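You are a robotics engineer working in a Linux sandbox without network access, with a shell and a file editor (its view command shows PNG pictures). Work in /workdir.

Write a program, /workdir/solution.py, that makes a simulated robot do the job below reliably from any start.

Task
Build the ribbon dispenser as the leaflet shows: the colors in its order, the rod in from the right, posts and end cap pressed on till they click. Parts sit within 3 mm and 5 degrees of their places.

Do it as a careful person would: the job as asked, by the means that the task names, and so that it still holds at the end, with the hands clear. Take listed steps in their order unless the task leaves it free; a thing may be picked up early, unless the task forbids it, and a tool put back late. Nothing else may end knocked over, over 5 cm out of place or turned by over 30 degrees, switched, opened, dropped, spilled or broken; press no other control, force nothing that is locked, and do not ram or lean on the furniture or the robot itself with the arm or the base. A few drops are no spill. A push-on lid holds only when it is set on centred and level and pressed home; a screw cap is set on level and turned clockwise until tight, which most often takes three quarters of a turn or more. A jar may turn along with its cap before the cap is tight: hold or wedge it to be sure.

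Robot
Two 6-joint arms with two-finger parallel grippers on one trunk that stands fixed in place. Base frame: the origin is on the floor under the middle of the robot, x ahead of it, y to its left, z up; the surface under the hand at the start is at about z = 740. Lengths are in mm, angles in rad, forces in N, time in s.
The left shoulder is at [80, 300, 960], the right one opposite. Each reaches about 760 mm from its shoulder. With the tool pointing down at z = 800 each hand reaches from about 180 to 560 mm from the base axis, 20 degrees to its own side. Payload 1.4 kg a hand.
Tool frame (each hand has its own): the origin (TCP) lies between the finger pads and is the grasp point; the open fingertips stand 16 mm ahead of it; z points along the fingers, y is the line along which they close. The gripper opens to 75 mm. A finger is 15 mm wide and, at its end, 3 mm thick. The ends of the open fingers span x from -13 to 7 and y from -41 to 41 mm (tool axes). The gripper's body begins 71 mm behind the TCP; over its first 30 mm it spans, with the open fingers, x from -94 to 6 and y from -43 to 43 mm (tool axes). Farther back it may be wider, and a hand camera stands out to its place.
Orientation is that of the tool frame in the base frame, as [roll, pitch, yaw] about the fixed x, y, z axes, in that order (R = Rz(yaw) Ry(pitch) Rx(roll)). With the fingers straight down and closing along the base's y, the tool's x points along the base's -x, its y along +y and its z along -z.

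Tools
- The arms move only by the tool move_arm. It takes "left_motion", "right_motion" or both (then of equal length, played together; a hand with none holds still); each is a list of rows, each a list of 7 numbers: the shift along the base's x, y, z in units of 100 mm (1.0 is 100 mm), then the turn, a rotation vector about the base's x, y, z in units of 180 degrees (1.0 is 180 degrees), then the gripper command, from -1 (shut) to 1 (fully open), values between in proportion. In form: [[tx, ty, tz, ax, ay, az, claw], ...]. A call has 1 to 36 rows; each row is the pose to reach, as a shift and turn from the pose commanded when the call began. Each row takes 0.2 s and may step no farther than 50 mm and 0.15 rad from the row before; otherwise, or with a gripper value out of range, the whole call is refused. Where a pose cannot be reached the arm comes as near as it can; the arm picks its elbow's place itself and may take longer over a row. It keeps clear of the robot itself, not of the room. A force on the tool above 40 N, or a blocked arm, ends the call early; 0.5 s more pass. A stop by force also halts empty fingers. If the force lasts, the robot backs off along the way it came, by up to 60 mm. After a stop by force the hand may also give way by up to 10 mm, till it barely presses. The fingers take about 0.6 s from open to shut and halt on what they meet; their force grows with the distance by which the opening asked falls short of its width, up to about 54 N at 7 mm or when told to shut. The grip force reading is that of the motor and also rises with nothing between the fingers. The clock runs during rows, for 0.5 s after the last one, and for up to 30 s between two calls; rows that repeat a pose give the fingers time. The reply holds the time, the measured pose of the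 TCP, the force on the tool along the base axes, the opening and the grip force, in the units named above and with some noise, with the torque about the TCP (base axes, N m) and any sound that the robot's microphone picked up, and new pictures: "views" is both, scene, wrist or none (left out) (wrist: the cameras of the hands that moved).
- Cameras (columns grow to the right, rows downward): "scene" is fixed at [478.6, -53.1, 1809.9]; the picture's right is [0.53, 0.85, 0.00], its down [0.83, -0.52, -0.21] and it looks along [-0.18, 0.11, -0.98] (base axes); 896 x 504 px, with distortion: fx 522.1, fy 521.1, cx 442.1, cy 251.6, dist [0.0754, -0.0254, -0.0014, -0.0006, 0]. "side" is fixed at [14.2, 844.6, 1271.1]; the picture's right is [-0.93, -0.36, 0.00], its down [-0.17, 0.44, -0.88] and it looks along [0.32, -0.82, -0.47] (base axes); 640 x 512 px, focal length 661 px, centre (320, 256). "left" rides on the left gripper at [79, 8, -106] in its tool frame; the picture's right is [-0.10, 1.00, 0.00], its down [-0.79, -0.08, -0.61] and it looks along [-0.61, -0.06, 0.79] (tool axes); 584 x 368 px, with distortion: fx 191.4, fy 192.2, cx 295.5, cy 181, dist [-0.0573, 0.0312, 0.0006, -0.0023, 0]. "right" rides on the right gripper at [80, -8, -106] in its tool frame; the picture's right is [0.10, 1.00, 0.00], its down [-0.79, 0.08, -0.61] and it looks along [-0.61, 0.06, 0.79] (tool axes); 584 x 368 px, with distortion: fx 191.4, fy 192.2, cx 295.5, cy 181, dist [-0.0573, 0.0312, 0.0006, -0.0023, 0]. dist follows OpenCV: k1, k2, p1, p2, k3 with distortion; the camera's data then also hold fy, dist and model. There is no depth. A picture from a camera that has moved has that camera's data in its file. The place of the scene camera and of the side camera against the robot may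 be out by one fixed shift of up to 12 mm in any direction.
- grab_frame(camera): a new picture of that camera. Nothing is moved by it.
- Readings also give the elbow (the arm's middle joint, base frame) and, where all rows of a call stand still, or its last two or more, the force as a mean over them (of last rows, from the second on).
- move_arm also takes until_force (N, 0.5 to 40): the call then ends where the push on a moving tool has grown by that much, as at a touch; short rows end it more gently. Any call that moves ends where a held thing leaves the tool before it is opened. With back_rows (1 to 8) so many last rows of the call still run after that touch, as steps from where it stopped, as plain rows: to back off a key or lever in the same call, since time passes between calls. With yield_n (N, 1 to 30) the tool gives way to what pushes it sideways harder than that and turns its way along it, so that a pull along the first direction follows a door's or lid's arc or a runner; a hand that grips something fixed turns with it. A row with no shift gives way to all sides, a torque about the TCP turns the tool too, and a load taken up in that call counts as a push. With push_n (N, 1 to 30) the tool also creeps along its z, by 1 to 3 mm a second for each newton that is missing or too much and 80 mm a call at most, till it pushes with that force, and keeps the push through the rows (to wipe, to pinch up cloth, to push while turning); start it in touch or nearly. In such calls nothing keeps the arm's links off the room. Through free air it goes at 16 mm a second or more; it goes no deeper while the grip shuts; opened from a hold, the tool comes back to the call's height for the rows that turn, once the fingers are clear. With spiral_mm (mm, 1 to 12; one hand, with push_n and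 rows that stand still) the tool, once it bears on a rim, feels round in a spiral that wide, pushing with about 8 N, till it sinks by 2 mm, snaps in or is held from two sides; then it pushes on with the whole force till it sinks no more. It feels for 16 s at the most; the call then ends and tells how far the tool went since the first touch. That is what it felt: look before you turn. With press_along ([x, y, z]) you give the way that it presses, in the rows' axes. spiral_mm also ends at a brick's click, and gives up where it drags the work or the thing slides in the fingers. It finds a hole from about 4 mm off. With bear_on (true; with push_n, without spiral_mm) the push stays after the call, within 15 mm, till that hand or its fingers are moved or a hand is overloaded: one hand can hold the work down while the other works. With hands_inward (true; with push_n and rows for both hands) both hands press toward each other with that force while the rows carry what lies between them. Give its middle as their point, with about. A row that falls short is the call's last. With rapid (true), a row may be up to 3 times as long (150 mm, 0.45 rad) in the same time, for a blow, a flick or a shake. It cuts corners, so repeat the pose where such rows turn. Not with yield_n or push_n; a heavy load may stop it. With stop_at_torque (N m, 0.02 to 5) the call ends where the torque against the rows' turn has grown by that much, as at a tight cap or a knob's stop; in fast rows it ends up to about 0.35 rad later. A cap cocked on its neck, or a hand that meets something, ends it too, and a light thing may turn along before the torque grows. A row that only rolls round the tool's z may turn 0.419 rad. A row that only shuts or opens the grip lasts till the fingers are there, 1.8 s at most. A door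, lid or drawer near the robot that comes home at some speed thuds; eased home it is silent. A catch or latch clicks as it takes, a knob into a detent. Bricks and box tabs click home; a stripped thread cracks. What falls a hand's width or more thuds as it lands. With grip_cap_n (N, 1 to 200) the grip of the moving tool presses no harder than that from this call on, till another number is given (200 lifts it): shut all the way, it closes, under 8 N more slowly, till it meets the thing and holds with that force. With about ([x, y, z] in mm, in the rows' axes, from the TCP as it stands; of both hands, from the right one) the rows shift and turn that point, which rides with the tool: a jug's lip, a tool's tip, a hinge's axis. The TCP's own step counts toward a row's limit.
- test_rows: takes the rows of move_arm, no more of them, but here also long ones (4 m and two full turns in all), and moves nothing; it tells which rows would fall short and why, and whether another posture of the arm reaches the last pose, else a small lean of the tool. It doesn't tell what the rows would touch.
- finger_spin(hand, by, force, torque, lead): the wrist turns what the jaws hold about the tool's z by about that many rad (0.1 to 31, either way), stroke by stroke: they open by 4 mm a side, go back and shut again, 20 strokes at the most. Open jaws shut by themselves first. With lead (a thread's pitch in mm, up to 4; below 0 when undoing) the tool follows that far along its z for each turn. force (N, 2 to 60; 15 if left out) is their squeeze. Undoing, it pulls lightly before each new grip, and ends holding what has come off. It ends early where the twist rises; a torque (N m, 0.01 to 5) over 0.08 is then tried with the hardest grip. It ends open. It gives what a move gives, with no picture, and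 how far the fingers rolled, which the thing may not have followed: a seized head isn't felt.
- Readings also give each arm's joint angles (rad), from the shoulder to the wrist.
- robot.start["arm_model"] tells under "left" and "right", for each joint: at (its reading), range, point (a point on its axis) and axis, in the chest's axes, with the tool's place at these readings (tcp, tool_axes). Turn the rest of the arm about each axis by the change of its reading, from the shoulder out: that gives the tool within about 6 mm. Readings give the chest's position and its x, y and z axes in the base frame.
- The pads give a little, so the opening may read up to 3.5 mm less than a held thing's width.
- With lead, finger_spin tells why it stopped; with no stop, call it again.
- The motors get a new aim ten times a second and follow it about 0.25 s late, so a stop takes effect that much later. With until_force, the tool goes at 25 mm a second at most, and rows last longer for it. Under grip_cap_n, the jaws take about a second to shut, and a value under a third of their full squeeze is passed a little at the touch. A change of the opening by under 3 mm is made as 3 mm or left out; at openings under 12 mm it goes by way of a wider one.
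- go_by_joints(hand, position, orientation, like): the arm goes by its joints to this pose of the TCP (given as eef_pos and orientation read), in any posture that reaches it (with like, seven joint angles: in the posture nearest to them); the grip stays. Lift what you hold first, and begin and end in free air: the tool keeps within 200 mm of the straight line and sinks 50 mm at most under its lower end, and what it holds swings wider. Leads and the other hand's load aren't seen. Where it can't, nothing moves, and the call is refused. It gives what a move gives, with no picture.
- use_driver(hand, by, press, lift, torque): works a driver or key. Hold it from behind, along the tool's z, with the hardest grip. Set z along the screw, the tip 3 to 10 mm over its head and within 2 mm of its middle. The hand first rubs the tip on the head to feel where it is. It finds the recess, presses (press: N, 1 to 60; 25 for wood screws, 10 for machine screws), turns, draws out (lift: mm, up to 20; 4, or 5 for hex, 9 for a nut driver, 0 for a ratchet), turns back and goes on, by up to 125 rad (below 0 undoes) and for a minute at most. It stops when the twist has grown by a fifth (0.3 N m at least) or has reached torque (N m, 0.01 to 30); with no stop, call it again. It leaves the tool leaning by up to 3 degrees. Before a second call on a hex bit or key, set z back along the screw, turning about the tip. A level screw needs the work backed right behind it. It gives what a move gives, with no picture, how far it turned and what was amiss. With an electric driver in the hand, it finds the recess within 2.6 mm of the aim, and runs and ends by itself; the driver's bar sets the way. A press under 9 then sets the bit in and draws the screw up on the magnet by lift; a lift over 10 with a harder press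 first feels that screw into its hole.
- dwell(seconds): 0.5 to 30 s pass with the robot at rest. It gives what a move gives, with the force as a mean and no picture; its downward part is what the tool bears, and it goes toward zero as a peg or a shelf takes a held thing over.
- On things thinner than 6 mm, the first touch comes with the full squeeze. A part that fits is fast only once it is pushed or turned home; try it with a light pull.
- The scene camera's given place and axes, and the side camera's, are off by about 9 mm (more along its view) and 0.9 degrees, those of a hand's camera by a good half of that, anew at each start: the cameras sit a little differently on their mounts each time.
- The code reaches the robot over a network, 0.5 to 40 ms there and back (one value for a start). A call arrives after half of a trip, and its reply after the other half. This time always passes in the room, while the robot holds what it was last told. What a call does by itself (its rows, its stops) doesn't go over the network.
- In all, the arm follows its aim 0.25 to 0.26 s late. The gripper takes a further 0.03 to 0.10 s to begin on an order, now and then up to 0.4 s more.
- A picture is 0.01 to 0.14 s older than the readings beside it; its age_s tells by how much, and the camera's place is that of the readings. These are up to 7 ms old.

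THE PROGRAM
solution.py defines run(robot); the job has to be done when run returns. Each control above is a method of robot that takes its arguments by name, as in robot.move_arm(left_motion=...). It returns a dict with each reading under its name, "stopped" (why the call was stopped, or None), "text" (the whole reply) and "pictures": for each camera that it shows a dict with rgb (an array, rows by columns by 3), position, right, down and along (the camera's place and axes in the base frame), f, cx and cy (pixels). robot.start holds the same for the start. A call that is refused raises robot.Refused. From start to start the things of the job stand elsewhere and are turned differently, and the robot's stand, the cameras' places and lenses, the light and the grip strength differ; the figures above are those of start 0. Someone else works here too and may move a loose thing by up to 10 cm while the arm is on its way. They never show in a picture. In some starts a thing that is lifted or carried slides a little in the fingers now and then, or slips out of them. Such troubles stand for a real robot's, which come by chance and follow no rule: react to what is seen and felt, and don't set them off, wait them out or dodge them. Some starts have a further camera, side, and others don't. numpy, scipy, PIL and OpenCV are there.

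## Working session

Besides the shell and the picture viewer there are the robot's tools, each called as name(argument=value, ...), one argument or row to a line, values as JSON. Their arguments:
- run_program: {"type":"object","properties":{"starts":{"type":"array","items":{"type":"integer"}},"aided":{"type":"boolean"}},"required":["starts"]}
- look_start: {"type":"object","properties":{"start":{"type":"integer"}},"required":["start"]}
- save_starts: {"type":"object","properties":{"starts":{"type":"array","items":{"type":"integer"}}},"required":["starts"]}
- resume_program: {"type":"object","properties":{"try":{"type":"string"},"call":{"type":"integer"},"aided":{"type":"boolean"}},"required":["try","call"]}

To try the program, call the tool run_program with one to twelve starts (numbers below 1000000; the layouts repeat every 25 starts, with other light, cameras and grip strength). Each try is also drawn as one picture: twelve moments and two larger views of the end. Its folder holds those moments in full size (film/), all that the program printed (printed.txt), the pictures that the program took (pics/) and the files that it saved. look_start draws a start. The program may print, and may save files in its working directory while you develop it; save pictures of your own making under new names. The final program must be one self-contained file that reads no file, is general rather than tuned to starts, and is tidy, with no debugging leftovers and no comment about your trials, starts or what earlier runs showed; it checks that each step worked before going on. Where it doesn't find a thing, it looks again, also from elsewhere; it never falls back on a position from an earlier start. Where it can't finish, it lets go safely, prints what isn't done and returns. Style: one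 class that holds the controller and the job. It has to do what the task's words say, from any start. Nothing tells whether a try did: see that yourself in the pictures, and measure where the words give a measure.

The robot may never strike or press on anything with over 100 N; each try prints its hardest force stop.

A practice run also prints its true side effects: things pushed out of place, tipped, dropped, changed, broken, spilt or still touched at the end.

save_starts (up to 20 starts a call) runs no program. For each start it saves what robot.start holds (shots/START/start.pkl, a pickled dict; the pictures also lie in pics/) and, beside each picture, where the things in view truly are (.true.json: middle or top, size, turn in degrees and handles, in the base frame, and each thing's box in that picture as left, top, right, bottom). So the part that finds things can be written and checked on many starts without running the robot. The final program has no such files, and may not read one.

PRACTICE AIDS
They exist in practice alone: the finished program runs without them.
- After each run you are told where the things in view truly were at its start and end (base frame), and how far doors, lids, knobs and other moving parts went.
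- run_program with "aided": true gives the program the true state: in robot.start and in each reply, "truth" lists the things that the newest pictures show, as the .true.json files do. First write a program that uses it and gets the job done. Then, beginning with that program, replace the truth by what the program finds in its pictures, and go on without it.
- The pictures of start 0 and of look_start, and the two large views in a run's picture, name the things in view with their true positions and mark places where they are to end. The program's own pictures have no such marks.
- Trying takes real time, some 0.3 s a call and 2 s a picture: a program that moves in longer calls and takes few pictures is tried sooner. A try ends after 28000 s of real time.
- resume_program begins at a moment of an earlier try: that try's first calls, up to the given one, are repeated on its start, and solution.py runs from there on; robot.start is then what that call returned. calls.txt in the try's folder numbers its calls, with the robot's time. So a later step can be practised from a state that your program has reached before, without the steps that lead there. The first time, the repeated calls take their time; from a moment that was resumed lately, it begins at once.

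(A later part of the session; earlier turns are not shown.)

```bash
cd /workdir && cat src/a_geo.py src/b_arm.py src/b_shapes.py
```

```text
import functools
import itertools

import cv2
import numpy as np
from scipy.spatial import ConvexHull
from scipy.spatial.transform import Rotation

DEG = np.pi / 180
EX, EY, EZ = np.eye(3)
TABLE = 740.0


# ---------------------------------------------------------------- rigid motions

def unit(v):
    v = np.asarray(v, float)
    return v / np.maximum(np.linalg.norm(v, axis=-1, keepdims=True), 1e-12)


def rot(v):
    """The rotation matrix of a rotation vector."""
    return cv2.Rodrigues(np.asarray(v, float))[0]


def rotvec(R):
    return Rotation.from_matrix(R).as_rotvec()


def frame(p=(0, 0, 0), R=None):
    M = np.eye(4)
    M[:3, 3] = p
    if R is not None:
        M[:3, :3] = R
    return M


def flat(p, yaw):
    return frame(p, rot(EZ * yaw))


def inv(M):
    return frame(-M[:3, :3].T @ M[:3, 3], M[:3, :3].T)


def apply(M, P):
    return np.asarray(P, float) @ M[:3, :3].T + M[:3, 3]


def nudge(d):
    """The motion of six numbers: a shift and a rotation vector."""
    return frame(d[:3], rot(d[3:]))


def gap(A, B):
    """The six numbers that lead from frame A to frame B, in A's axes."""
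    D = inv(A) @ B
    return np.r_[D[:3, 3], rotvec(D[:3, :3])]


def adjoint(M):
    """Takes a small motion in the axes of frame M to the same motion about the origin."""
    A = np.zeros((6, 6))
    A[:3, :3] = A[3:, 3:] = M[:3, :3]
    A[:3, 3:] = np.cross(M[:3, 3], M[:3, :3].T).T
    return A


def shifted(M, d):
    """One frame or an array of them, shifted by d."""
    M = M.copy()
    M[..., :3, 3] += d
    return M


def turn_onto(a, b):
    """The least rotation that takes direction a to direction b."""
    return rot(unit(np.cross(a, b)) * np.arctan2(np.linalg.norm(np.cross(a, b)), np.dot(a, b)))


def grid(*axes):
    """All combinations of the values along some axes, one to a row."""
    return np.array(list(itertools.product(*axes)), float)


def spaced(first, last, pitch):
    return np.linspace(first, last, int(np.ceil(abs(last - first) / pitch)) + 1)


def yaw_of(M):
    return np.arctan2(M[1, 0], M[0, 0])


def wrap(a):
    return (a + np.pi) % (2 * np.pi) - np.pi


def squared(R):
    u, _, v = np.linalg.svd(R)
    return u @ v


def sigma(shift, turn):
    """Standard deviations of a pose from millimetres and degrees."""
    return np.r_[np.broadcast_to(shift, 3), np.broadcast_to(turn, 3) * DEG].astype(float)


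# ---------------------------------------------------------------- the arms

UPPER_ARM, FOREARM, WRIST = 264.0, (245.0, 60.0), 74.0
ELBOW_STRAIGHT = np.arctan2(FOREARM[1], FOREARM[0])
TOOL_FROM_WRIST = np.array([44.0, 0.0, 166.3])
TOOL_AHEAD = np.array([[0, 0, 1.0], [0, 1, 0], [-1, 0, 0]])
TOOL_DOWN = np.diag([-1.0, 1, -1])
JOINT_LOW = np.array([-2.58, -1.535, 0.035, -1.535, -1.535, -2.059])
JOINT_HIGH = np.array([2.58, 2.059, 3.054, 1.535, 1.535, 2.059])
JOINT_STIFFNESS = np.array([80.0, 80.0, 80.0, 10.0, 10.0, 10.0])


def chain(side, q):
    """The tool's frame, and each joint's point and axis. q is as `joints` gives it; side is 1 (left) or -1."""
    R, p = rot(EZ * q[0]), np.array([60.0, 300.0 * side, 960.0])
    points, axes = [p], [EZ]
    links = ((20, 0, 0), (0, 0, UPPER_ARM), (FOREARM[0], 0, FOREARM[1]), (WRIST, 0, 0), (0, 0, 0))
    for link, axis, angle in zip(links, (EY, EY, EY, EZ, EX), (q[1], q[2] - np.pi / 2, q[3], q[4], q[5])):
        p = p + R @ link
        points.append(p)
        axes.append(R @ axis)
        R = R @ rot(axis * angle)
    R = R @ TOOL_AHEAD
    return frame(p + R @ TOOL_FROM_WRIST, R), np.array(points), np.array(axes)


def joints(side, M):
    """Joint angles (elbow up) for one tool frame or an array of them."""
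    w = M[..., :3, 3] - M[..., :3, :3] @ TOOL_FROM_WRIST - (60.0, 300.0 * side, 960.0)
    swing = np.arctan2(w[..., 1], w[..., 0])
    c, s = np.cos(swing)[..., None], np.sin(swing)[..., None]
    x, y, z = np.moveaxis(M[..., :3, :3] @ TOOL_AHEAD.T, -2, 0)
    ahead, across = c * x + s * y, c * y - s * x
    pitch = np.arctan2(-z[..., 0], ahead[..., 0])
    bend, roll = np.arcsin(np.clip(across[..., 0], -1, 1)), np.arctan2(-across[..., 2], across[..., 1])
    out, up = np.hypot(w[..., 0], w[..., 1]) - 20 - WRIST * np.cos(pitch), w[..., 2] + WRIST * np.sin(pitch)
    span, fore = np.hypot(out, up), np.hypot(*FOREARM)
    fold = np.arccos(np.clip((span ** 2 - UPPER_ARM ** 2 - fore ** 2) / (2 * UPPER_ARM * fore), -1, 1))
    shoulder = np.arctan2(out, up) - np.arctan2(fore * np.sin(fold), UPPER_ARM + fore * np.cos(fold))
    elbow = fold + ELBOW_STRAIGHT
    return np.stack([swing, shoulder, elbow, pitch - shoulder - elbow + np.pi / 2, bend, roll], -1)


def gravity_torques(side, q):
    """The torque of the arm's own weight on each joint, in N m."""
    M, p, axes = chain(side, q)
    middles = np.array([(p[1] + p[2]) / 2, (p[2] + p[3]) / 2, p[3], apply(M, (-44, 0, -110))])
    masses = np.array([1.2, 1.0, 0.4, 1.0]) * (np.arange(6)[:, None] <= (1, 2, 2, 5))
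    lever = np.einsum("jk,jkc->jc", masses, middles - p[:, None])
    return 0.00981 * (lever[:, 0] * axes[:, 1] - lever[:, 1] * axes[:, 0])


def hand_axes(yaw, lean=0.0, toward=None):
    """Fingers down with the camera looking toward `yaw`, then leaning by `lean` toward the bearing `toward`."""
    toward = yaw if toward is None else toward
    return rot(lean * np.array([np.sin(toward), -np.cos(toward), 0])) @ rot(EZ * yaw) @ TOOL_DOWN


# ---------------------------------------------------------------- the look of things

# Per material: log brightness, log red/green and log blue/green against the table, and their spreads.
MATERIALS = {
    "table": (0.00, 0.00, 0.00, 0.15, 0.015),
    "felt": (-0.50, -0.20, -0.05, 0.15, 0.025),
    "wood": (-0.24, 0.19, -0.25, 0.15, 0.035),
    "holder": (-0.62, 0.16, -0.23, 0.30, 0.06),
    "slot": (-1.37, 0.27, -0.34, 0.30, 0.10),
    "white": (0.13, -0.01, 0.03, 0.13, 0.025),
    "card": (0.00, 0.01, -0.03, 0.15, 0.035),
    "pink": (-0.42, 0.49, 0.24, 0.18, 0.05),
    "green": (-0.41, -0.55, -0.24, 0.18, 0.08),
    "yellow": (-0.13, 0.18, -0.88, 0.15, 0.10),
    "purple": (-0.78, 0.27, 0.61, 0.18, 0.06),
    "walnut": (-1.05, 0.21, -0.14, 0.22, 0.06),
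    "brass": (-0.47, 0.13, -0.68, 0.35, 0.22),
    "steel": (-0.45, -0.04, 0.04, 0.25, 0.04),
    "bore": (-1.30, 0.05, -0.05, 0.55, 0.20),
    "hand": (-0.95, -0.01, 0.03, 0.25, 0.05),
    "unknown": (0.00, 0.00, 0.00, 99.0, 99.0),
}
MATERIAL = {name: i for i, name in enumerate(MATERIALS)}
TINT = np.array([m[:3] for m in MATERIALS.values()])
TINT_SPREAD = np.array([(m[3], m[4], m[4]) for m in MATERIALS.values()])
TO_TINT = np.array([[0, 1, 0], [1, -1, 0], [0, -1, 1]], float)


class Solid:
    """A convex piece of a thing; `trust` weighs its edges in a fit."""

    def __init__(self, points, material, trust=1.0):
        points = np.asarray(points, float)
        hull = ConvexHull(points)
        _, first, face = np.unique(np.round(hull.equations, 4) + 0.0, axis=0, return_index=True, return_inverse=True)
        face = face.ravel()
        self.normals, self.offsets = hull.equations[first, :3], -hull.equations[first, 3]
        edges = [(s[(k + 1) % 3], s[(k + 2) % 3], face[i], face[j])
                 for i, s in enumerate(hull.simplices) for k, j in enumerate(hull.neighbors[i])
                 if i < j and face[i] != face[j]]
        a, b, self.face_a, self.face_b = np.array(edges).T
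        self.ends = np.stack([points[a], points[b]], 1)
        self.sharp = np.sum(self.normals[self.face_a] * self.normals[self.face_b], 1) < 0.8
        self.points = points[hull.vertices]
        self.middle = (points.min(0) + points.max(0)) / 2
        self.radius = np.linalg.norm(points - self.middle, axis=1).max()
        self.material, self.trust = MATERIAL[material], trust


def box(x, y, z, material, trust=1.0):
    return Solid(list(itertools.product(x, y, z)), material, trust)


def about(middle, size):
    return middle - size / 2, middle + size / 2


def lathe(profile, material, at=(0, 0, 0), axis=2, trust=1.0, sides=24):
    """A turned piece from (place along the axis, radius) pairs."""
    a = (np.arange(sides) + 0.5) * 2 * np.pi / sides
    grow = 2 / (1 + np.cos(np.pi / sides))
    rings = np.concatenate([np.c_[grow * r * np.cos(a), grow * r * np.sin(a), np.full(sides, z)] for z, r in profile])
    return Solid(np.roll(rings, axis + 1, 1) + at, material, trust)


def prism(x, outline, material, trust=1.0):
    return Solid([(u, y, z) for u in x for y, z in outline], material, trust)


# The base: x runs to the dispenser's right, y to its back, z up from the table.
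BASE_HALF, BASE_TOP = (108.0, 68.0), 26.0
SLOT_X, SLOT_Y, SLOT_FLOOR = 42.0 * np.arange(-2, 3), 20.0, 14.0
BAY_X = (SLOT_X[1:] + SLOT_X[:-1]) / 2
PEG_X, PEG_Y, PEG_TOP = (-84.0, 84.0), -48.0, 36.0
REST_Z = 54.0
# Parts have their middle as origin. The axis of a divider, spool, rod or cap is its x, that of a post its z.
DIVIDER_HALF, DIVIDER_HOLE = (3.0, 35.0, 31.0), 10.5
SPOOL_R, SPOOL_HALF = 28.0, 15.0
ROD_HALF, ROD_R, HEAD_R, HEAD_FROM = 105.0, 3.0, 11.0, 89.0
CAP_HALF, CAP_R = 11.0, 11.0
POST_HALF, POST_R, POST_SHOULDER = 15.0, 8.0, 4.0
BAR_HALF = (98.0, 9.0, 4.5)
BOARD_HALF, BOARD_TOP = (130.0, 110.0), 8.0
RACK_X, RACK_Y = 46.0 * np.arange(-2, 3), -55.0
NEST_X, NEST_Y, NEST_Z = 64.0 * np.arange(-1.5, 2), 61.3, 36.0
ROD_REST, BAR_REST, CAP_REST = (0.0, 71.3, 24.0), (0.0, 5.3, 20.5), (75.0, -70.4, 19.0)
STUD_X, STUD_Y = (-80.0, -10.0), -70.0
# The leaflet: its printed areas (left, right, bottom, top, darkness), and each bay's spool in its two largest drawings.
SHEET_HALF, SHEET_HEIGHT, SHEET_LEAN = 210.0, 297.0, 60 * DEG
SHEET_PRINT = ((-200, 66, 276, 294, 0.4), (-198, -135, 172, 205, 0.6), (-112, -52, 168, 212, 0.25), (-35, 30, 170, 212, 0.35),
               (48, 108, 172, 210, 0.25), (142, 198, 162, 222, 0.35), (-197, -133, 35, 75, 0.25), (-114, -50, 35, 75, 0.35),
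               (-32, 68, 42, 98, 0.75), (87, 195, 29, 99, 0.8))
SHEET_SPOOLS = (((108, 74), (-6.5, 90.5)), ((130, 74), (11.5, 85.5)), ((151, 74), (28.5, 80.5)), ((172.5, 74), (45.5, 76)))
RIBBONS = ("green", "pink", "purple", "yellow")
# A finger from its tip back: the tool's z, the span in x, and its faces' distances from the pad's plane.
FINGER = ((15.5, -1.5, 4.3, 0, 2.6), (10, -6.5, 5.5, 0, 3.4), (-5, -20, 5.6, 0, 6.1), (-18, -31, 6.2, 0.6, 8.6),
          (-32, -44, 6.2, 1.2, 15), (-45, -60, 6.2, 1.3, 20.4), (-56, -100, 6.2, 1.3, 26), (-70, -100, 6.2, 1.3, 28))
HAND_BALLS = np.array([(x, side * y, z, r) for side in (-1, 1) for x, y, z, r in (
    (-5, 20, 0, 24), (-22, 28, -38, 30), (-72, 24, -76, 38), (-16, 24, -80, 38), (-44, 0, -130, 36), (-44, 0, -168, 44),
    (35, 4, -120, 18), (87, 8, -117, 22))], float)


def base_shape():
    solids = [box(about(0, 2 * BASE_HALF[0]), about(0, 2 * BASE_HALF[1]), (0, BASE_TOP), "wood")]
    solids += [box(about(x, 6.8), about(SLOT_Y, 71.0), (BASE_TOP - 1, BASE_TOP + 0.05), "slot") for x in SLOT_X]
    wedge = ((11, BASE_TOP), (23, BASE_TOP), (23, BASE_TOP + 8.5))
    solids += [prism(about(x, 35.0), [(SLOT_Y + s * y, z) for y, z in wedge], "wood", 0.0) for x in BAY_X for s in (-1, 1)]
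    solids += [lathe([(BASE_TOP, 2.8), (PEG_TOP - 1, 2.8), (PEG_TOP, 1.8)], "brass", (x, PEG_Y, 0), sides=12) for x in PEG_X]
    return solids


def divider_shape():
    t, w, h = DIVIDER_HALF
    corner = [(s * (w - 12 + 12 * np.cos(a)), h - 12 + 12 * np.sin(a)) for s in (-1, 1) for a in np.linspace(0, np.pi / 2, 5)]
    return [prism((-t, t), corner + [(-w, -h), (w, -h)], "white"),
            lathe([(-t - 0.05, 4.8), (t + 0.05, 4.8)], "bore", (0, 0, DIVIDER_HOLE), 0, 0.5, 12)]


def spool_shape(colour):
    w = SPOOL_HALF
    return [lathe([(-w + 1.6, SPOOL_R - 1.4), (w - 1.6, SPOOL_R - 1.4)], colour, axis=0, sides=36),
            lathe([(-w, SPOOL_R), (-w + 1.6, SPOOL_R)], "card", axis=0, sides=36),
            lathe([(w - 1.6, SPOOL_R), (w, SPOOL_R)], "card", axis=0, sides=36),
            lathe([(-w - 0.05, 7.2), (w + 0.05, 7.2)], "bore", axis=0)]


def rod_shape():
    return [lathe([(-ROD_HALF, 0.9), (-ROD_HALF + 6, ROD_R), (HEAD_FROM, ROD_R)], "steel", axis=0),
            lathe([(HEAD_FROM, HEAD_R), (ROD_HALF, HEAD_R)], "steel", axis=0)]


def cap_shape():
    return [lathe([(-CAP_HALF, 8.1), (-CAP_HALF + 3.8, CAP_R), (CAP_HALF, CAP_R)], "walnut", axis=0),
            lathe([(0, 4.3), (CAP_HALF + 0.05, 4.3)], "bore", axis=0, trust=0.3)]


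def post_shape():
    return [lathe([(-POST_HALF, POST_R), (POST_SHOULDER, POST_R)], "brass"),
            lathe([(POST_SHOULDER, 3.0), (POST_HALF - 4, 3.0), (POST_HALF, 1.2)], "brass", sides=12),
            lathe([(-POST_HALF - 0.05, 4.3), (0, 4.3)], "bore", trust=0.3, sides=12)]


def bar_shape():
    x, y, z = BAR_HALF
    return [box((-x, x), (-y, y), (-z, z), "walnut")] + [
        lathe([(-z - 0.05, 3.5), (z + 0.05, 3.5)], "bore", (u, 0, 0), trust=0.5, sides=12) for u in PEG_X]


def plate():
    return box(about(0, 2 * BOARD_HALF[0]), about(0, 2 * BOARD_HALF[1]), (0, BOARD_TOP), "felt")


def spool_board_shape():
    solids = [plate()]
    solids += [box(about(x + s * 6.6, 6.0), about(RACK_Y, 70.0), (BOARD_TOP, 20), "holder", 0.5) for x in RACK_X for s in (-1, 1)]
    solids += [box(about(x, 36.0), about(NEST_Y + s * 18.0, 9.0), (BOARD_TOP, 17), "holder", 0.0) for x in NEST_X for s in (-1, 1)]
    return solids


def rod_board_shape():
    solids = [plate()]
    solids += [box(about(x, 10.0), about(BAR_REST[1], 40.0), (BOARD_TOP, 16), "holder", 0.5) for x in (-60, 60)]
    for x in (-70, 50):
        solids.append(box(about(x, 10.0), about(ROD_REST[1], 40.0), (BOARD_TOP, 20), "holder", 0.5))
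        solids += [box(about(x, 10.0), about(ROD_REST[1] + s * 7.8, 8.8), (20, 25), "holder", 0.5) for s in (-1, 1)]
    solids += [box(about(CAP_REST[0], 30.0), about(STUD_Y + s * 12.0, 6.0), (BOARD_TOP, 12), "holder", 0.5) for s in (-1, 1)]
    solids += [lathe([(BOARD_TOP, 2.3), (16, 2.3)], "holder", (x, STUD_Y, 0), trust=0.5, sides=12) for x in STUD_X]
    return solids


def on_sheet(u, v):
    """The point of the leaning leaflet that lies u to the right of its middle and v up from its foot."""
    return np.stack(np.broadcast_arrays(u, v * np.cos(SHEET_LEAN), v * np.sin(SHEET_LEAN)), -1)


def leaflet_shape():
    marks = np.linspace(-3, SHEET_HEIGHT + 10, 13)
    return [Solid([on_sheet(u, v) + (0, y, 0) for u, v, y in grid((-SHEET_HALF - 5, SHEET_HALF + 5), band, (0, 5))], "unknown", 0.0)
            for band in zip(marks, marks[1:])]


def trunk_shape():
    return [box((-100, 166), (-440, 440), (780, 860), "unknown", 0.0)] + [
        lathe([(860, 55.0), (1020, 55.0)], "unknown", (60, y, 0), trust=0.0, sides=12) for y in (-300, 300)]


def finger_shape(side):
    """A finger in the tool's axes, its pad at y = 0 and its back toward `side`."""
    return [Solid([(x, side * y, level[0]) for level in pair for x in level[1:3] for y in level[3:]], "hand", float(pair[1][0] > -50))
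            for pair in zip(FINGER, FINGER[1:])]


def palm_shape():
    return [box((-94, 6), (-48, 48), (-101, -60), "hand", 0.0),
            lathe([(-200, 32.0), (-101, 32.0)], "hand", (-44, 0, 0), trust=0.0, sides=12)]
```

```bash
cd /workdir && cat src/c_view.py src/c_wfind.py src/c_wparts.py
```

```text
# ---------------------------------------------------------------- pictures

class Picture:
    """One picture with its lens. `pose` is the camera's frame as the robot gave it."""

    def __init__(self, data):
        self.rgb = np.asarray(data["rgb"], np.float32)
        self.focal = np.array([data["f"], data.get("fy", data["f"])], float)
        self.centre = np.array([data["cx"], data["cy"]], float) - 0.5
        self.lens = np.array(data.get("dist", np.zeros(5)), float)
        self.size, self.tint = np.array(self.rgb.shape[1::-1]), None
        self.pose = frame(data["position"], squared(np.array([data["right"], data["down"], data["along"]]).T))
        corners = self.rays(np.array([(0, 0), (1, 0), (0, 1), (1, 1)]) * self.size)
        self.field = (corners[:, :2] / corners[:, 2:]).max(0), (corners[:, :2] / corners[:, 2:]).min(0)

    def bend(self, xy):
        k1, k2, p1, p2, k3 = self.lens
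        x, y = xy[..., 0], xy[..., 1]
        r = x * x + y * y
        g = 1 + r * (k1 + r * (k2 + r * k3))
        return np.stack([x * g + 2 * p1 * x * y + p2 * (r + 2 * x * x), y * g + p1 * (r + 2 * y * y) + 2 * p2 * x * y], -1)

    def pixels(self, Q):
        """Pixels of points in the camera's frame; those out of its field are held near its rim."""
        xy = Q[..., :2] / np.maximum(Q[..., 2:], 1e-3)
        return self.bend(np.clip(xy, 1.25 * self.field[1], 1.25 * self.field[0])) * self.focal + self.centre

    def rays(self, uv):
        """Unit rays through pixels, in the camera's frame."""
        aim = (np.asarray(uv, float) - self.centre) / self.focal
        xy = aim.copy()
        for _ in range(12):
            xy += 0.7 * (aim - self.bend(xy))
        return unit(np.concatenate([xy, np.ones_like(xy[..., :1])], -1))

    def inside(self, uv, margin=2):
        return np.all((uv >= margin) & (uv <= self.size - 1 - margin), -1)

    def read(self, uv, image=None):
        """Colours at an array (n, m, 2) of pixels."""
        return cv2.remap(self.rgb if image is None else image, uv.astype(np.float32), None, cv2.INTER_LINEAR,
                         borderMode=cv2.BORDER_REPLICATE)


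class Body:
    """A thing, a hand or a camera. `local` is its frame in that of its parent; `glare` is by how much reflections shift its edges."""

    def __init__(self, name, solids=(), local=None, parent=None):
        self.name, self.solids, self.parent = name, list(solids), parent
        self.local = np.eye(4) if local is None else local
        self.state, self.lost = None, False
        self.glare = 0.4 * any(solid.material == MATERIAL["steel"] for solid in self.solids)

    @property
    def pose(self):
        return self.local if self.parent is None else self.parent.pose @ self.local

    @property
    def place(self):
        return self.pose[:3, 3]

    def line(self):
        """The body and those that it rides on."""
        return [self] + ([] if self.parent is None else self.parent.line())

    def twists(self):
        """How each of the body's own unknowns moves it, as columns of twists about the origin."""
        return adjoint(self.pose)

    def correct(self, d):
        self.local = self.local @ nudge(d)


def cast(bodies, eye, rays):
    """What rays from one point meet first: distance, index of the body, material and the face's upward part."""
    with np.errstate(divide="ignore"):
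        depth = np.where(rays[:, 2] < 0, (TABLE - eye[2]) / rays[:, 2], np.inf)
    owner = np.full(len(rays), -1)
    material = np.where(np.isfinite(depth), MATERIAL["table"], MATERIAL["unknown"])
    upward = np.ones(len(rays))
    for index, body in enumerate(bodies):
        M = body.pose
        start, local = M[:3, :3].T @ (eye - M[:3, 3]), rays @ M[:3, :3]
        for solid in body.solids:
            to = solid.middle - start
            spare = to @ to - solid.radius ** 2
            near = np.flatnonzero(local @ to > np.sqrt(spare)) if spare > 0 else np.arange(len(rays))
            room = solid.offsets - solid.normals @ start
            front = np.flatnonzero(room < 0)
            if not len(near) or not len(front):
                continue
            slope = local[near] @ solid.normals.T
            enter = room[front] / np.minimum(slope[:, front], -1e-9)
            face, t = enter.argmax(1), enter.max(1)
            hit = (t < depth[near]) & np.all(slope * t[:, None] <= room + 1e-4, 1)
            where = near[hit]
            depth[where], owner[where], material[where] = t[hit], index, solid.material
            upward[where] = solid.normals[front[face[hit]]] @ M[2, :3]
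    return depth, owner, material, upward


def expected_tint(material, upward):
    """Mean and spread of the colour of faces; those that look sideways get less light."""
    tint, spread = TINT[material].copy(), TINT_SPREAD[material].copy()
    aside = np.clip(1 - upward, 0, 1.2)
    tint[:, 0] -= 0.5 * aside ** 1.3
    spread = np.hypot(spread, aside[:, None] * (0.2, 0.03, 0.04))
    return tint, spread


class Edges:
    """Points on the edges of bodies as a camera should see them, with the change of colour across each."""

    def __init__(self, picture, eye, bodies, scene, spacing=3.0):
        self.picture = picture
        to_eye = inv(eye)
        found = [self.outline(k, j, solid, to_eye @ body.pose, spacing)
                 for k, body in enumerate(bodies) for j, solid in enumerate(body.solids) if solid.trust > 0]
        self.body, self.piece, self.point, self.trust, self.pixel, self.normal, seen = (
            np.concatenate(part) for part in zip(*found))
        far = np.linalg.norm(seen, axis=1)
        sides = [picture.rays(self.pixel + s * 1.3 * self.normal) for s in (-1, 1)]
        rays = np.concatenate([unit(seen)] + sides) @ eye[:3, :3].T
        depth, owner, material, upward = (a.reshape(3, -1) for a in cast(scene, eye[:3, 3], rays))
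        (tint_a, spread_a), (tint_b, spread_b) = (expected_tint(material[s], upward[s]) for s in (1, 2))
        step, variance = tint_b - tint_a, spread_a ** 2 + spread_b ** 2 + 0.015 ** 2
        self.contrast = np.sqrt(np.sum(step ** 2 / variance, 1))
        self.filter = (step / variance) @ TO_TINT / np.maximum(self.contrast, 1e-3)[:, None] ** 2
        own = np.array([scene.index(b) for b in bodies])[self.body]
        self.outward = (owner[1] == own).astype(float) - (owner[2] == own)
        clear = np.all((owner[1:] == own) | (depth[1:] > far - 3 - 0.03 * far), 0)
        known = np.all(material[1:] != MATERIAL["unknown"], 0)
        self.keep((depth[0] > far - 0.6) & clear & known & np.any(owner[1:] == own, 0) & (self.contrast > 1.3))

    def outline(self, k, j, solid, M, spacing):
        """Evenly spaced points on the outline and the creases of one solid, whose frame in the camera is M."""
        front = solid.normals @ inv(M)[:3, 3] > solid.offsets
        a, b = front[solid.face_a], front[solid.face_b]
        ends = solid.ends[(a != b) | (a & b & solid.sharp)]
        cuts = np.ceil(np.linalg.norm(ends[:, 1] - ends[:, 0], axis=1) / 8).astype(int)
        edge = np.repeat(np.arange(len(ends)), cuts)
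        step = (ends[edge, 1] - ends[edge, 0]) / cuts[edge, None]
        begin = ends[edge, 0] + step * (np.arange(len(edge)) - (np.cumsum(cuts) - cuts)[edge])[:, None]
        near, far = (self.picture.pixels(apply(M, P)) for P in (begin, begin + step))
        length = np.linalg.norm(far - near, axis=1) * (self.picture.inside(near) | self.picture.inside(far))
        total = np.cumsum(length)
        marks = np.arange(spacing / 2, total[-1] if len(total) else 0, spacing)
        at = np.searchsorted(total, marks)
        point = begin[at] + step[at] * (1 - (total[at] - marks) / length[at])[:, None]
        seen = apply(M, point)
        pixel = self.picture.pixels(seen)
        along = unit(self.picture.pixels(apply(M, point + 0.02 * step[at])) - pixel)
        good = self.picture.inside(pixel, 4) & (seen[:, 2] > 15)
        n = good.sum()
        return (np.full(n, k), np.full(n, j), point[good], np.full(n, solid.trust), pixel[good],
                along[good] @ np.array([[0, 1.0], [-1, 0]]), seen[good])

    def keep(self, which):
        for name, value in list(vars(self).items()):
            if isinstance(value, np.ndarray):
                setattr(self, name, value[which])

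    def search(self, reach, count=4):
        """The best steps of the right colour within `reach` pixels of each point: their offsets and worth."""
        self.offset, self.worth = np.zeros((2, len(self.pixel), count))
        if not len(self.pixel):
            return
        s = np.arange(-np.ceil(reach) - 2, np.ceil(reach) + 2.1, 0.5)
        line = self.pixel[:, None] + s[None, :, None] * self.normal[:, None]
        along = self.normal[:, None, ::-1] * (1, -1)
        colour = sum(self.picture.read(line + t * along) for t in (-1, 0, 1)) / 3 + 6
        logs = np.einsum("nsc,nc->ns", np.log(colour), self.filter)
        wide = logs[:, 6:] - logs[:, :-6]
        mean = (colour[:, 6:] + colour[:, :-6]) / 2
        before, here, after = (np.einsum("nsc,nc->ns", (colour[:, 4 + i:len(s) - 2 + i] - colour[:, 2 + i:len(s) - 4 + i]) / mean,
                                         self.filter) for i in (-1, 0, 1))
        peak = (here > before) & (here >= after) & (here > 0) & self.picture.inside(line[:, 3:-3], 1)
        strength = np.where(peak, np.clip(np.minimum(wide, 2.5 * here), 0, 1), 0)
        fine = 0.25 * (before - after) / np.minimum(before - 2 * here + after, -1e-9)
        order = np.argsort(-strength * np.exp(-0.5 * (s[3:-3] / (2 * reach)) ** 2), 1)[:, :count]
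        self.offset = np.take_along_axis(s[3:-3] + np.clip(fine, -0.25, 0.25), order, 1)
        self.worth = np.clip((np.take_along_axis(strength, order, 1) - 0.1) / 0.45, 0, 1)

    def match(self, moved, width):
        """For points moved along their normals: the offset of the step that suits each best, and how well (0 to 1)."""
        suit = self.worth * np.exp(-0.5 * ((self.offset - moved[:, None]) / width) ** 2)
        best = suit.argmax(1)[:, None]
        return np.take_along_axis(self.offset, best, 1)[:, 0], np.take_along_axis(suit, best, 1)[:, 0]


# ---------------------------------------------------------------- finding things by their colour

def tints(picture, eye, scene):
    """A picture's log colours against those of the table in it."""
    if picture.tint is not None:
        return picture.tint
    logs = np.log(cv2.GaussianBlur(picture.rgb, (0, 0), 0.7) + 6) @ TO_TINT.T.astype(np.float32)
    uv = grid(*(np.arange(4, n - 4, 9) for n in picture.size)).astype(int)
    rays = picture.rays(uv) @ eye[:3, :3].T
    depth, owner, _, _ = cast(scene, eye[:3, 3], rays)
    x, y, _ = (eye[:3, 3] + rays * np.minimum(depth, 1e4)[:, None]).T
    bare = (owner < 0) & (x > 250) & (x < 800) & (np.abs(y) < 560)
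    sample = logs[uv[:, 1], uv[:, 0]][bare if bare.sum() > 20 else slice(None)][:1500]
    kin = np.exp(-0.5 * np.sum(((sample[:, None] - sample) / (0.25, 0.035, 0.035)) ** 2, 2))
    kin = kin[np.argmax(kin.sum(1) * np.exp(sample[:, 0]))]
    picture.tint = logs - kin @ sample / kin.sum()
    return picture.tint


def unlikeness(tint, material, upward=0.7):
    """The squared distance of colours from that of a material, in spreads that allow for shade and cast."""
    mean, spread = expected_tint(np.atleast_1d(material), np.atleast_1d(upward))
    return np.sum(((tint - mean) / np.hypot(spread, (0.3, 0.035, 0.04))) ** 2, -1)


def colour_gain(picture, eye, part, others):
    """How much better a part accounts for the colours within its outline than what lies behind it, in squares of 3 pixels."""
    uv = picture.pixels(apply(inv(eye), part.points))
    pitch = max(np.sqrt(np.prod(np.ptp(uv, axis=0)) / 1200), 1.0)
    uv = grid(*(np.arange(low, high + 1, pitch) for low, high in zip(uv.min(0), uv.max(0))))
    uv = uv[picture.inside(uv)]
    if not len(uv):
        return 0.0
    rays, tint = picture.rays(uv) @ eye[:3, :3].T, picture.read(uv[None], tints(picture, eye, others))[0]
    far, _, *behind = cast(others, eye[:3, 3], rays)
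    near, owner, *own = cast([part], eye[:3, 3], rays)
    gain = np.minimum(unlikeness(tint, *behind), 10) - np.minimum(unlikeness(tint, *own), 10)
    return gain[(owner == 0) & (near < far)].sum() / 10 * (pitch / 3) ** 2


def patches(picture, eye, material, scene):
    """Patches of a material's colour that the scene does not account for: each one's rays and the height under it."""
    tint = tints(picture, eye, scene)
    misfit = unlikeness(tint, material)
    v, u = np.nonzero(misfit < 7)
    rays = picture.rays(np.c_[u, v]) @ eye[:3, :3].T
    depth, _, behind, upward = cast(scene, eye[:3, 3], rays)
    x, y, z = (eye[:3, 3] + rays * np.minimum(depth, 1e4)[:, None]).T
    new = (misfit[v, u] < unlikeness(tint[v, u], behind, upward) - 2) & (behind != MATERIAL["hand"])
    new &= (x > 150) & (x < 950) & (np.abs(y) < 780)
    mask = np.zeros(misfit.shape, np.uint8)
    mask[v[new], u[new]] = 1
    mask = cv2.morphologyEx(mask, cv2.MORPH_OPEN, np.ones((2, 2)))
    count, labels = cv2.connectedComponents(cv2.dilate(mask, np.ones((3, 3))))
    label = (labels * mask)[v, u]
    return [(rays[label == k], np.percentile(z[label == k], 30)) for k in np.flatnonzero(np.bincount(label, minlength=count) > 9) if k]


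def guesses(picture, eye, part, scene):
    """Frames in which a part would fill the patches of its colour, the likeliest first."""
    outline = np.concatenate([s.points for s in part.solids if s.material == part.solids[0].material])
    start, found = eye[:3, 3], []
    for rays, floor in patches(picture, eye, part.solids[0].material, scene):
        for stance in part.stances:
            level = floor + np.mean(apply(stance, outline)[:, 2])
            spots = (start + rays * (level - start[2]) / rays[:, 2:])[:, :2]
            middle, _, angle = cv2.minAreaRect(spots.astype(np.float32))
            for yaw in angle * DEG + part.bearings(stance):
                M = flat((*middle, floor), yaw)
                sight = apply(M @ stance, outline) - start
                shape = (start + sight * (level - start[2]) / sight[:, 2:])[:, :2] @ M[:2, :2]
                size = np.ptp(shape, axis=0)
                low, high = np.percentile(spots @ M[:2, :2], (0.3, 99.7), 0) - (shape.min(0), shape.max(0))
                if np.all((high - low > -0.65 * size) & (high - low < 1.2 * size + 10)):
                    ways = [(a, b) if abs(b - a) > 10 + 0.05 * s else ((a + b) / 2,) for a, b, s in zip(low, high, size)]
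                    found += [(np.sum(np.abs(high - low) / (size + 10)), M @ frame((*d, 0)) @ stance) for d in grid(*ways)]
    return [M for _, M in sorted(found, key=lambda guess: guess[0])]


def ribbon_order(picture, eye, scene, places):
    """The ribbon colour at each of four sets of points, or None where the picture leaves a doubt."""
    uv = picture.pixels(apply(inv(eye), places))
    tint = picture.read(uv, tints(picture, eye, scene))[..., 1:]
    hues = TINT[[MATERIAL[colour] for colour in RIBBONS], 1:]
    strength = np.minimum(np.linalg.norm(tint, axis=-1) / 0.3, 1) * picture.inside(uv)
    votes = np.mean(strength[..., None] * np.exp(8 * (unit(tint) @ unit(hues).T - 1)), 1)
    ranked = sorted((votes[range(4), order].sum(), order) for order in itertools.permutations(range(4)))
    return [RIBBONS[k] for k in ranked[-1][1]] if ranked[-1][0] - ranked[-2][0] > 0.25 else None


def find_leaflet(picture, eye):
    """The frame in which the leaflet's print matches a picture best, and how well (0 to 1)."""
    best, score = np.array([650.0, 30.0, -np.pi / 2]), 0.0
    scale = picture.focal[0] / np.linalg.norm(eye[:3, 3] - (*best[:2], TABLE))
    light = np.log(picture.rgb.min(2) + 20)
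    dark = np.minimum(cv2.morphologyEx(light, cv2.MORPH_BLACKHAT, np.ones((int(75 * scale) | 1,) * 2)), 0.8)
    dark = np.maximum(dark - cv2.morphologyEx(dark, cv2.MORPH_OPEN, np.ones((int(25 * scale) | 1,) * 2)) / 2, 0)
    for pitch, steps in ((16.0, (15, 22, 6)), (10.0, (3, 3, 3)), (6.0, (3, 3, 3))):
        u, v = grid(spaced(-200, 200, pitch * 1.3), spaced(15, 290, pitch * 1.3)).T
        ink = sum(shade * np.clip(0.5 + np.minimum(u - a, b - u) / pitch, 0, 1) * np.clip(0.5 + np.minimum(v - c, d - v) / pitch, 0, 1)
                  for a, b, c, d, shade in SHEET_PRINT)
        step = np.array([pitch, pitch, pitch / 160]) * (pitch / 16)
        trials = best + grid(*(np.arange(-n, n + 1) for n in steps)) * step
        turned = np.exp(1j * trials[:, 2:]) * (on_sheet(u, v)[:, :2] @ (1, 1j)) + trials[:, :2] @ [[1], [1j]]
        points = np.stack(np.broadcast_arrays(turned.real, turned.imag, TABLE + on_sheet(u, v)[:, 2]), -1)
        uv = picture.pixels(apply(inv(eye), points).astype(np.float32))
        seen, shade = picture.inside(uv), picture.read(uv, cv2.GaussianBlur(dark, (0, 0), 0.4 * pitch * scale))
        count = seen.sum(1, keepdims=True) + 1
        a, b = (seen * (w - np.sum(w * seen, 1, keepdims=True) / count) for w in (ink, shade))
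        match = np.sum(a * b, 1) / np.sqrt((np.sum(a * a, 1) + 0.5) * (np.sum(b * b, 1) + 0.5)) * seen.mean(1) ** 0.2
        best, score = trials[match.argmax()], match.max()
    return flat((*best[:2], TABLE), best[2]), score


# ---------------------------------------------------------------- the parts

def turned(axis, degrees):
    return frame(R=rot(axis * degrees * DEG))


def grips(point, across, width, depths, angles=range(0, 360, 10), demerit=0.0):
    """Ways to hold a part between pads that close along `across`: the tool's frame, the width held and a demerit.

    `point` lies that deep between the fingers, which come from above and turn about `across` by the angles.
    """
    down = frame(point, np.c_[np.cross(across, -EZ), across, -EZ])
    return [(down @ turned(EY, angle) @ frame((0, 0, -depth)), width, demerit + 0.25 * k)
            for k, depth in enumerate(depths) for angle in angles]


class Part(Body):
    """A loose thing: how it can lie, which turns leave it looking the same, and how it can be held.

    Let go at up to `rock` degrees from a stance, it falls into that stance.
    """

    def __init__(self, name, solids, stances=(np.eye(4),), axis=None, flips=(), holds=(), rock=0):
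        super().__init__(name, solids)
        self.axis, self.lost, self.sure = axis, True, False
        self.level = len(stances) == 1 and axis is None
        points = np.concatenate([np.linspace(*edge, 2 + int(np.linalg.norm(edge[1] - edge[0]) / 8)) for s in solids for edge in s.ends])
        self.points = points[np.unique(np.round(points / 3), axis=0, return_index=True)[1]]
        self.stances = [shifted(M, -EZ * apply(M, points)[:, 2].min()) for M in stances]
        self.flips = [np.eye(4)] + [turned(flip, 180) for flip in flips]
        spins = [np.eye(4)] if axis is None else [turned(axis, angle) for angle in range(0, 360, 15)]
        self.turns = np.array([flip @ spin for flip in self.flips for spin in spins])
        self.grips, self.widths, self.demerits = (np.array([hold[k] for hold in holds]) for k in range(3))
        if holds:
            apart = np.arccos(np.clip(self.grips[:, :3, 2] @ self.grips[:, :3, 2].T, -1, 1)) / DEG
            alike = (self.demerits[:, None] == self.demerits) & (apart < rock + 1)
            self.askew = np.where(alike, 0.6 * (apart / 10) ** 2, np.inf)

    def bearings(self, stance):
        """The turns about the vertical that make a difference to a stance."""
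        up = stance[2, :3]
        if self.axis is not None and abs(up @ self.axis) > 0.99:
            return np.zeros(1)
        return np.arange(0, 180 if any(up @ flip[:3, :3] @ up > 0.99 for flip in self.flips[1:]) else 360, 30) * DEG

    def nearest(self, goal, M):
        """Of the frames in which the part looks as in `goal`, the one that is nearest to M."""
        options = [goal @ flip for flip in self.flips]
        if self.axis is not None:
            options = [frame(G[:3, 3], turn_onto(M[:3, :3] @ self.axis, G[:3, :3] @ self.axis) @ M[:3, :3]) for G in options]
        return max(options, key=lambda G: np.sum(G[:3, :3] * M[:3, :3]))

    def play(self, shift, turn, pivot=None):
        """The motions of so many mm and degrees in the frame `pivot`, or in the room's axes; a round part has no roll."""
        motions = adjoint(inv(self.pose) @ (frame(self.place) if pivot is None else pivot)) * sigma(shift, turn)
        if self.axis is not None:
            motions[3:] -= np.outer(self.axis, self.axis @ motions[3:])
        return motions


UPRIGHT, SLANTS = np.eye(4), range(-60, 61, 10)


def base():
    """The base is held with a fingertip in each of two slots."""
    return Part("base", base_shape(), holds=[hold for x in BAY_X for across in (EX, -EX) for hold in
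                                             grips((x, SLOT_Y, BASE_TOP - 3), across, 35, [12], range(-30, 41, 10))])


def divider():
    return Part("divider", divider_shape(), [UPRIGHT, turned(EY, 90)], None, [EZ],
                grips((0, 0, 11), EX, 6, [10], SLANTS) + grips((0, 0, 6), EY, 70, [11, 13.5, 15], demerit=2))


def spool(colour):
    return Part(colour + " spool", spool_shape(colour), [UPRIGHT, turned(EY, 90)], EX, [EZ],
                grips((0, 0, 21), EX, 30, [10.5], SLANTS) + grips((0, 0, 0), EY, 56, [7, 11], demerit=2)
                + grips((0, 0, 26), EX, 30, [14], range(-30, 31, 10), 12), 10)


def rod():
    return Part("rod", rod_shape(), [turned(EY, -2.4)], EX, (),
                grips((99, 0, 0), EY, 22, [9, 11], SLANTS) + grips((50, 0, 0), EY, 6, [10, 12], SLANTS, 1))


def cap():
    return Part("end cap", cap_shape(), [UPRIGHT, turned(EY, 90), turned(EY, -90)], EX, (),
                grips((0, 0, 0), EY, 22, [8, 10, 11.5, 13]), 20)


def post():
    return Part("post", post_shape(), [UPRIGHT, turned(EY, 90)], EZ, (), grips((0, 0, -5), EY, 16, [8, 10, 12]), 20)


def bar():
    return Part("bar", bar_shape(), [UPRIGHT, turned(EX, 90)], None, [EX, EY, EZ], grips((0, 0, 0), EY, 18, [8, 11, 13], SLANTS))


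class Seat:
    """Where a part belongs, in the base's axes, and by how many mm and degrees it can `rattle` there.

    It goes in along `way`, `lift` mm higher than it rests, and enters a hole at each of the `gates`, so many mm from home.
    It is let go `drop` mm from home, or pressed on if it `clicks`.
    """

    def __init__(self, name, parts, place, rattle, way, gates, lift=0.0, drop=0.0, clicks=False, arms=("left", "right")):
        self.name, self.parts, self.local, self.rattle, self.way, self.gates = name, parts, frame(place), rattle, way, gates
        self.lift, self.drop, self.clicks, self.arms = lift, drop, clicks, arms
        self.search, self.halt = (0.6, 4) if way[2] else (1.3, 7)
        self.part, self.clicked = None, False

    def before(self, left, aside=0):
        """The part's frame on its way in, `left` mm from home."""
        return shifted(self.local, aside + self.lift * EZ - left * self.way)
```

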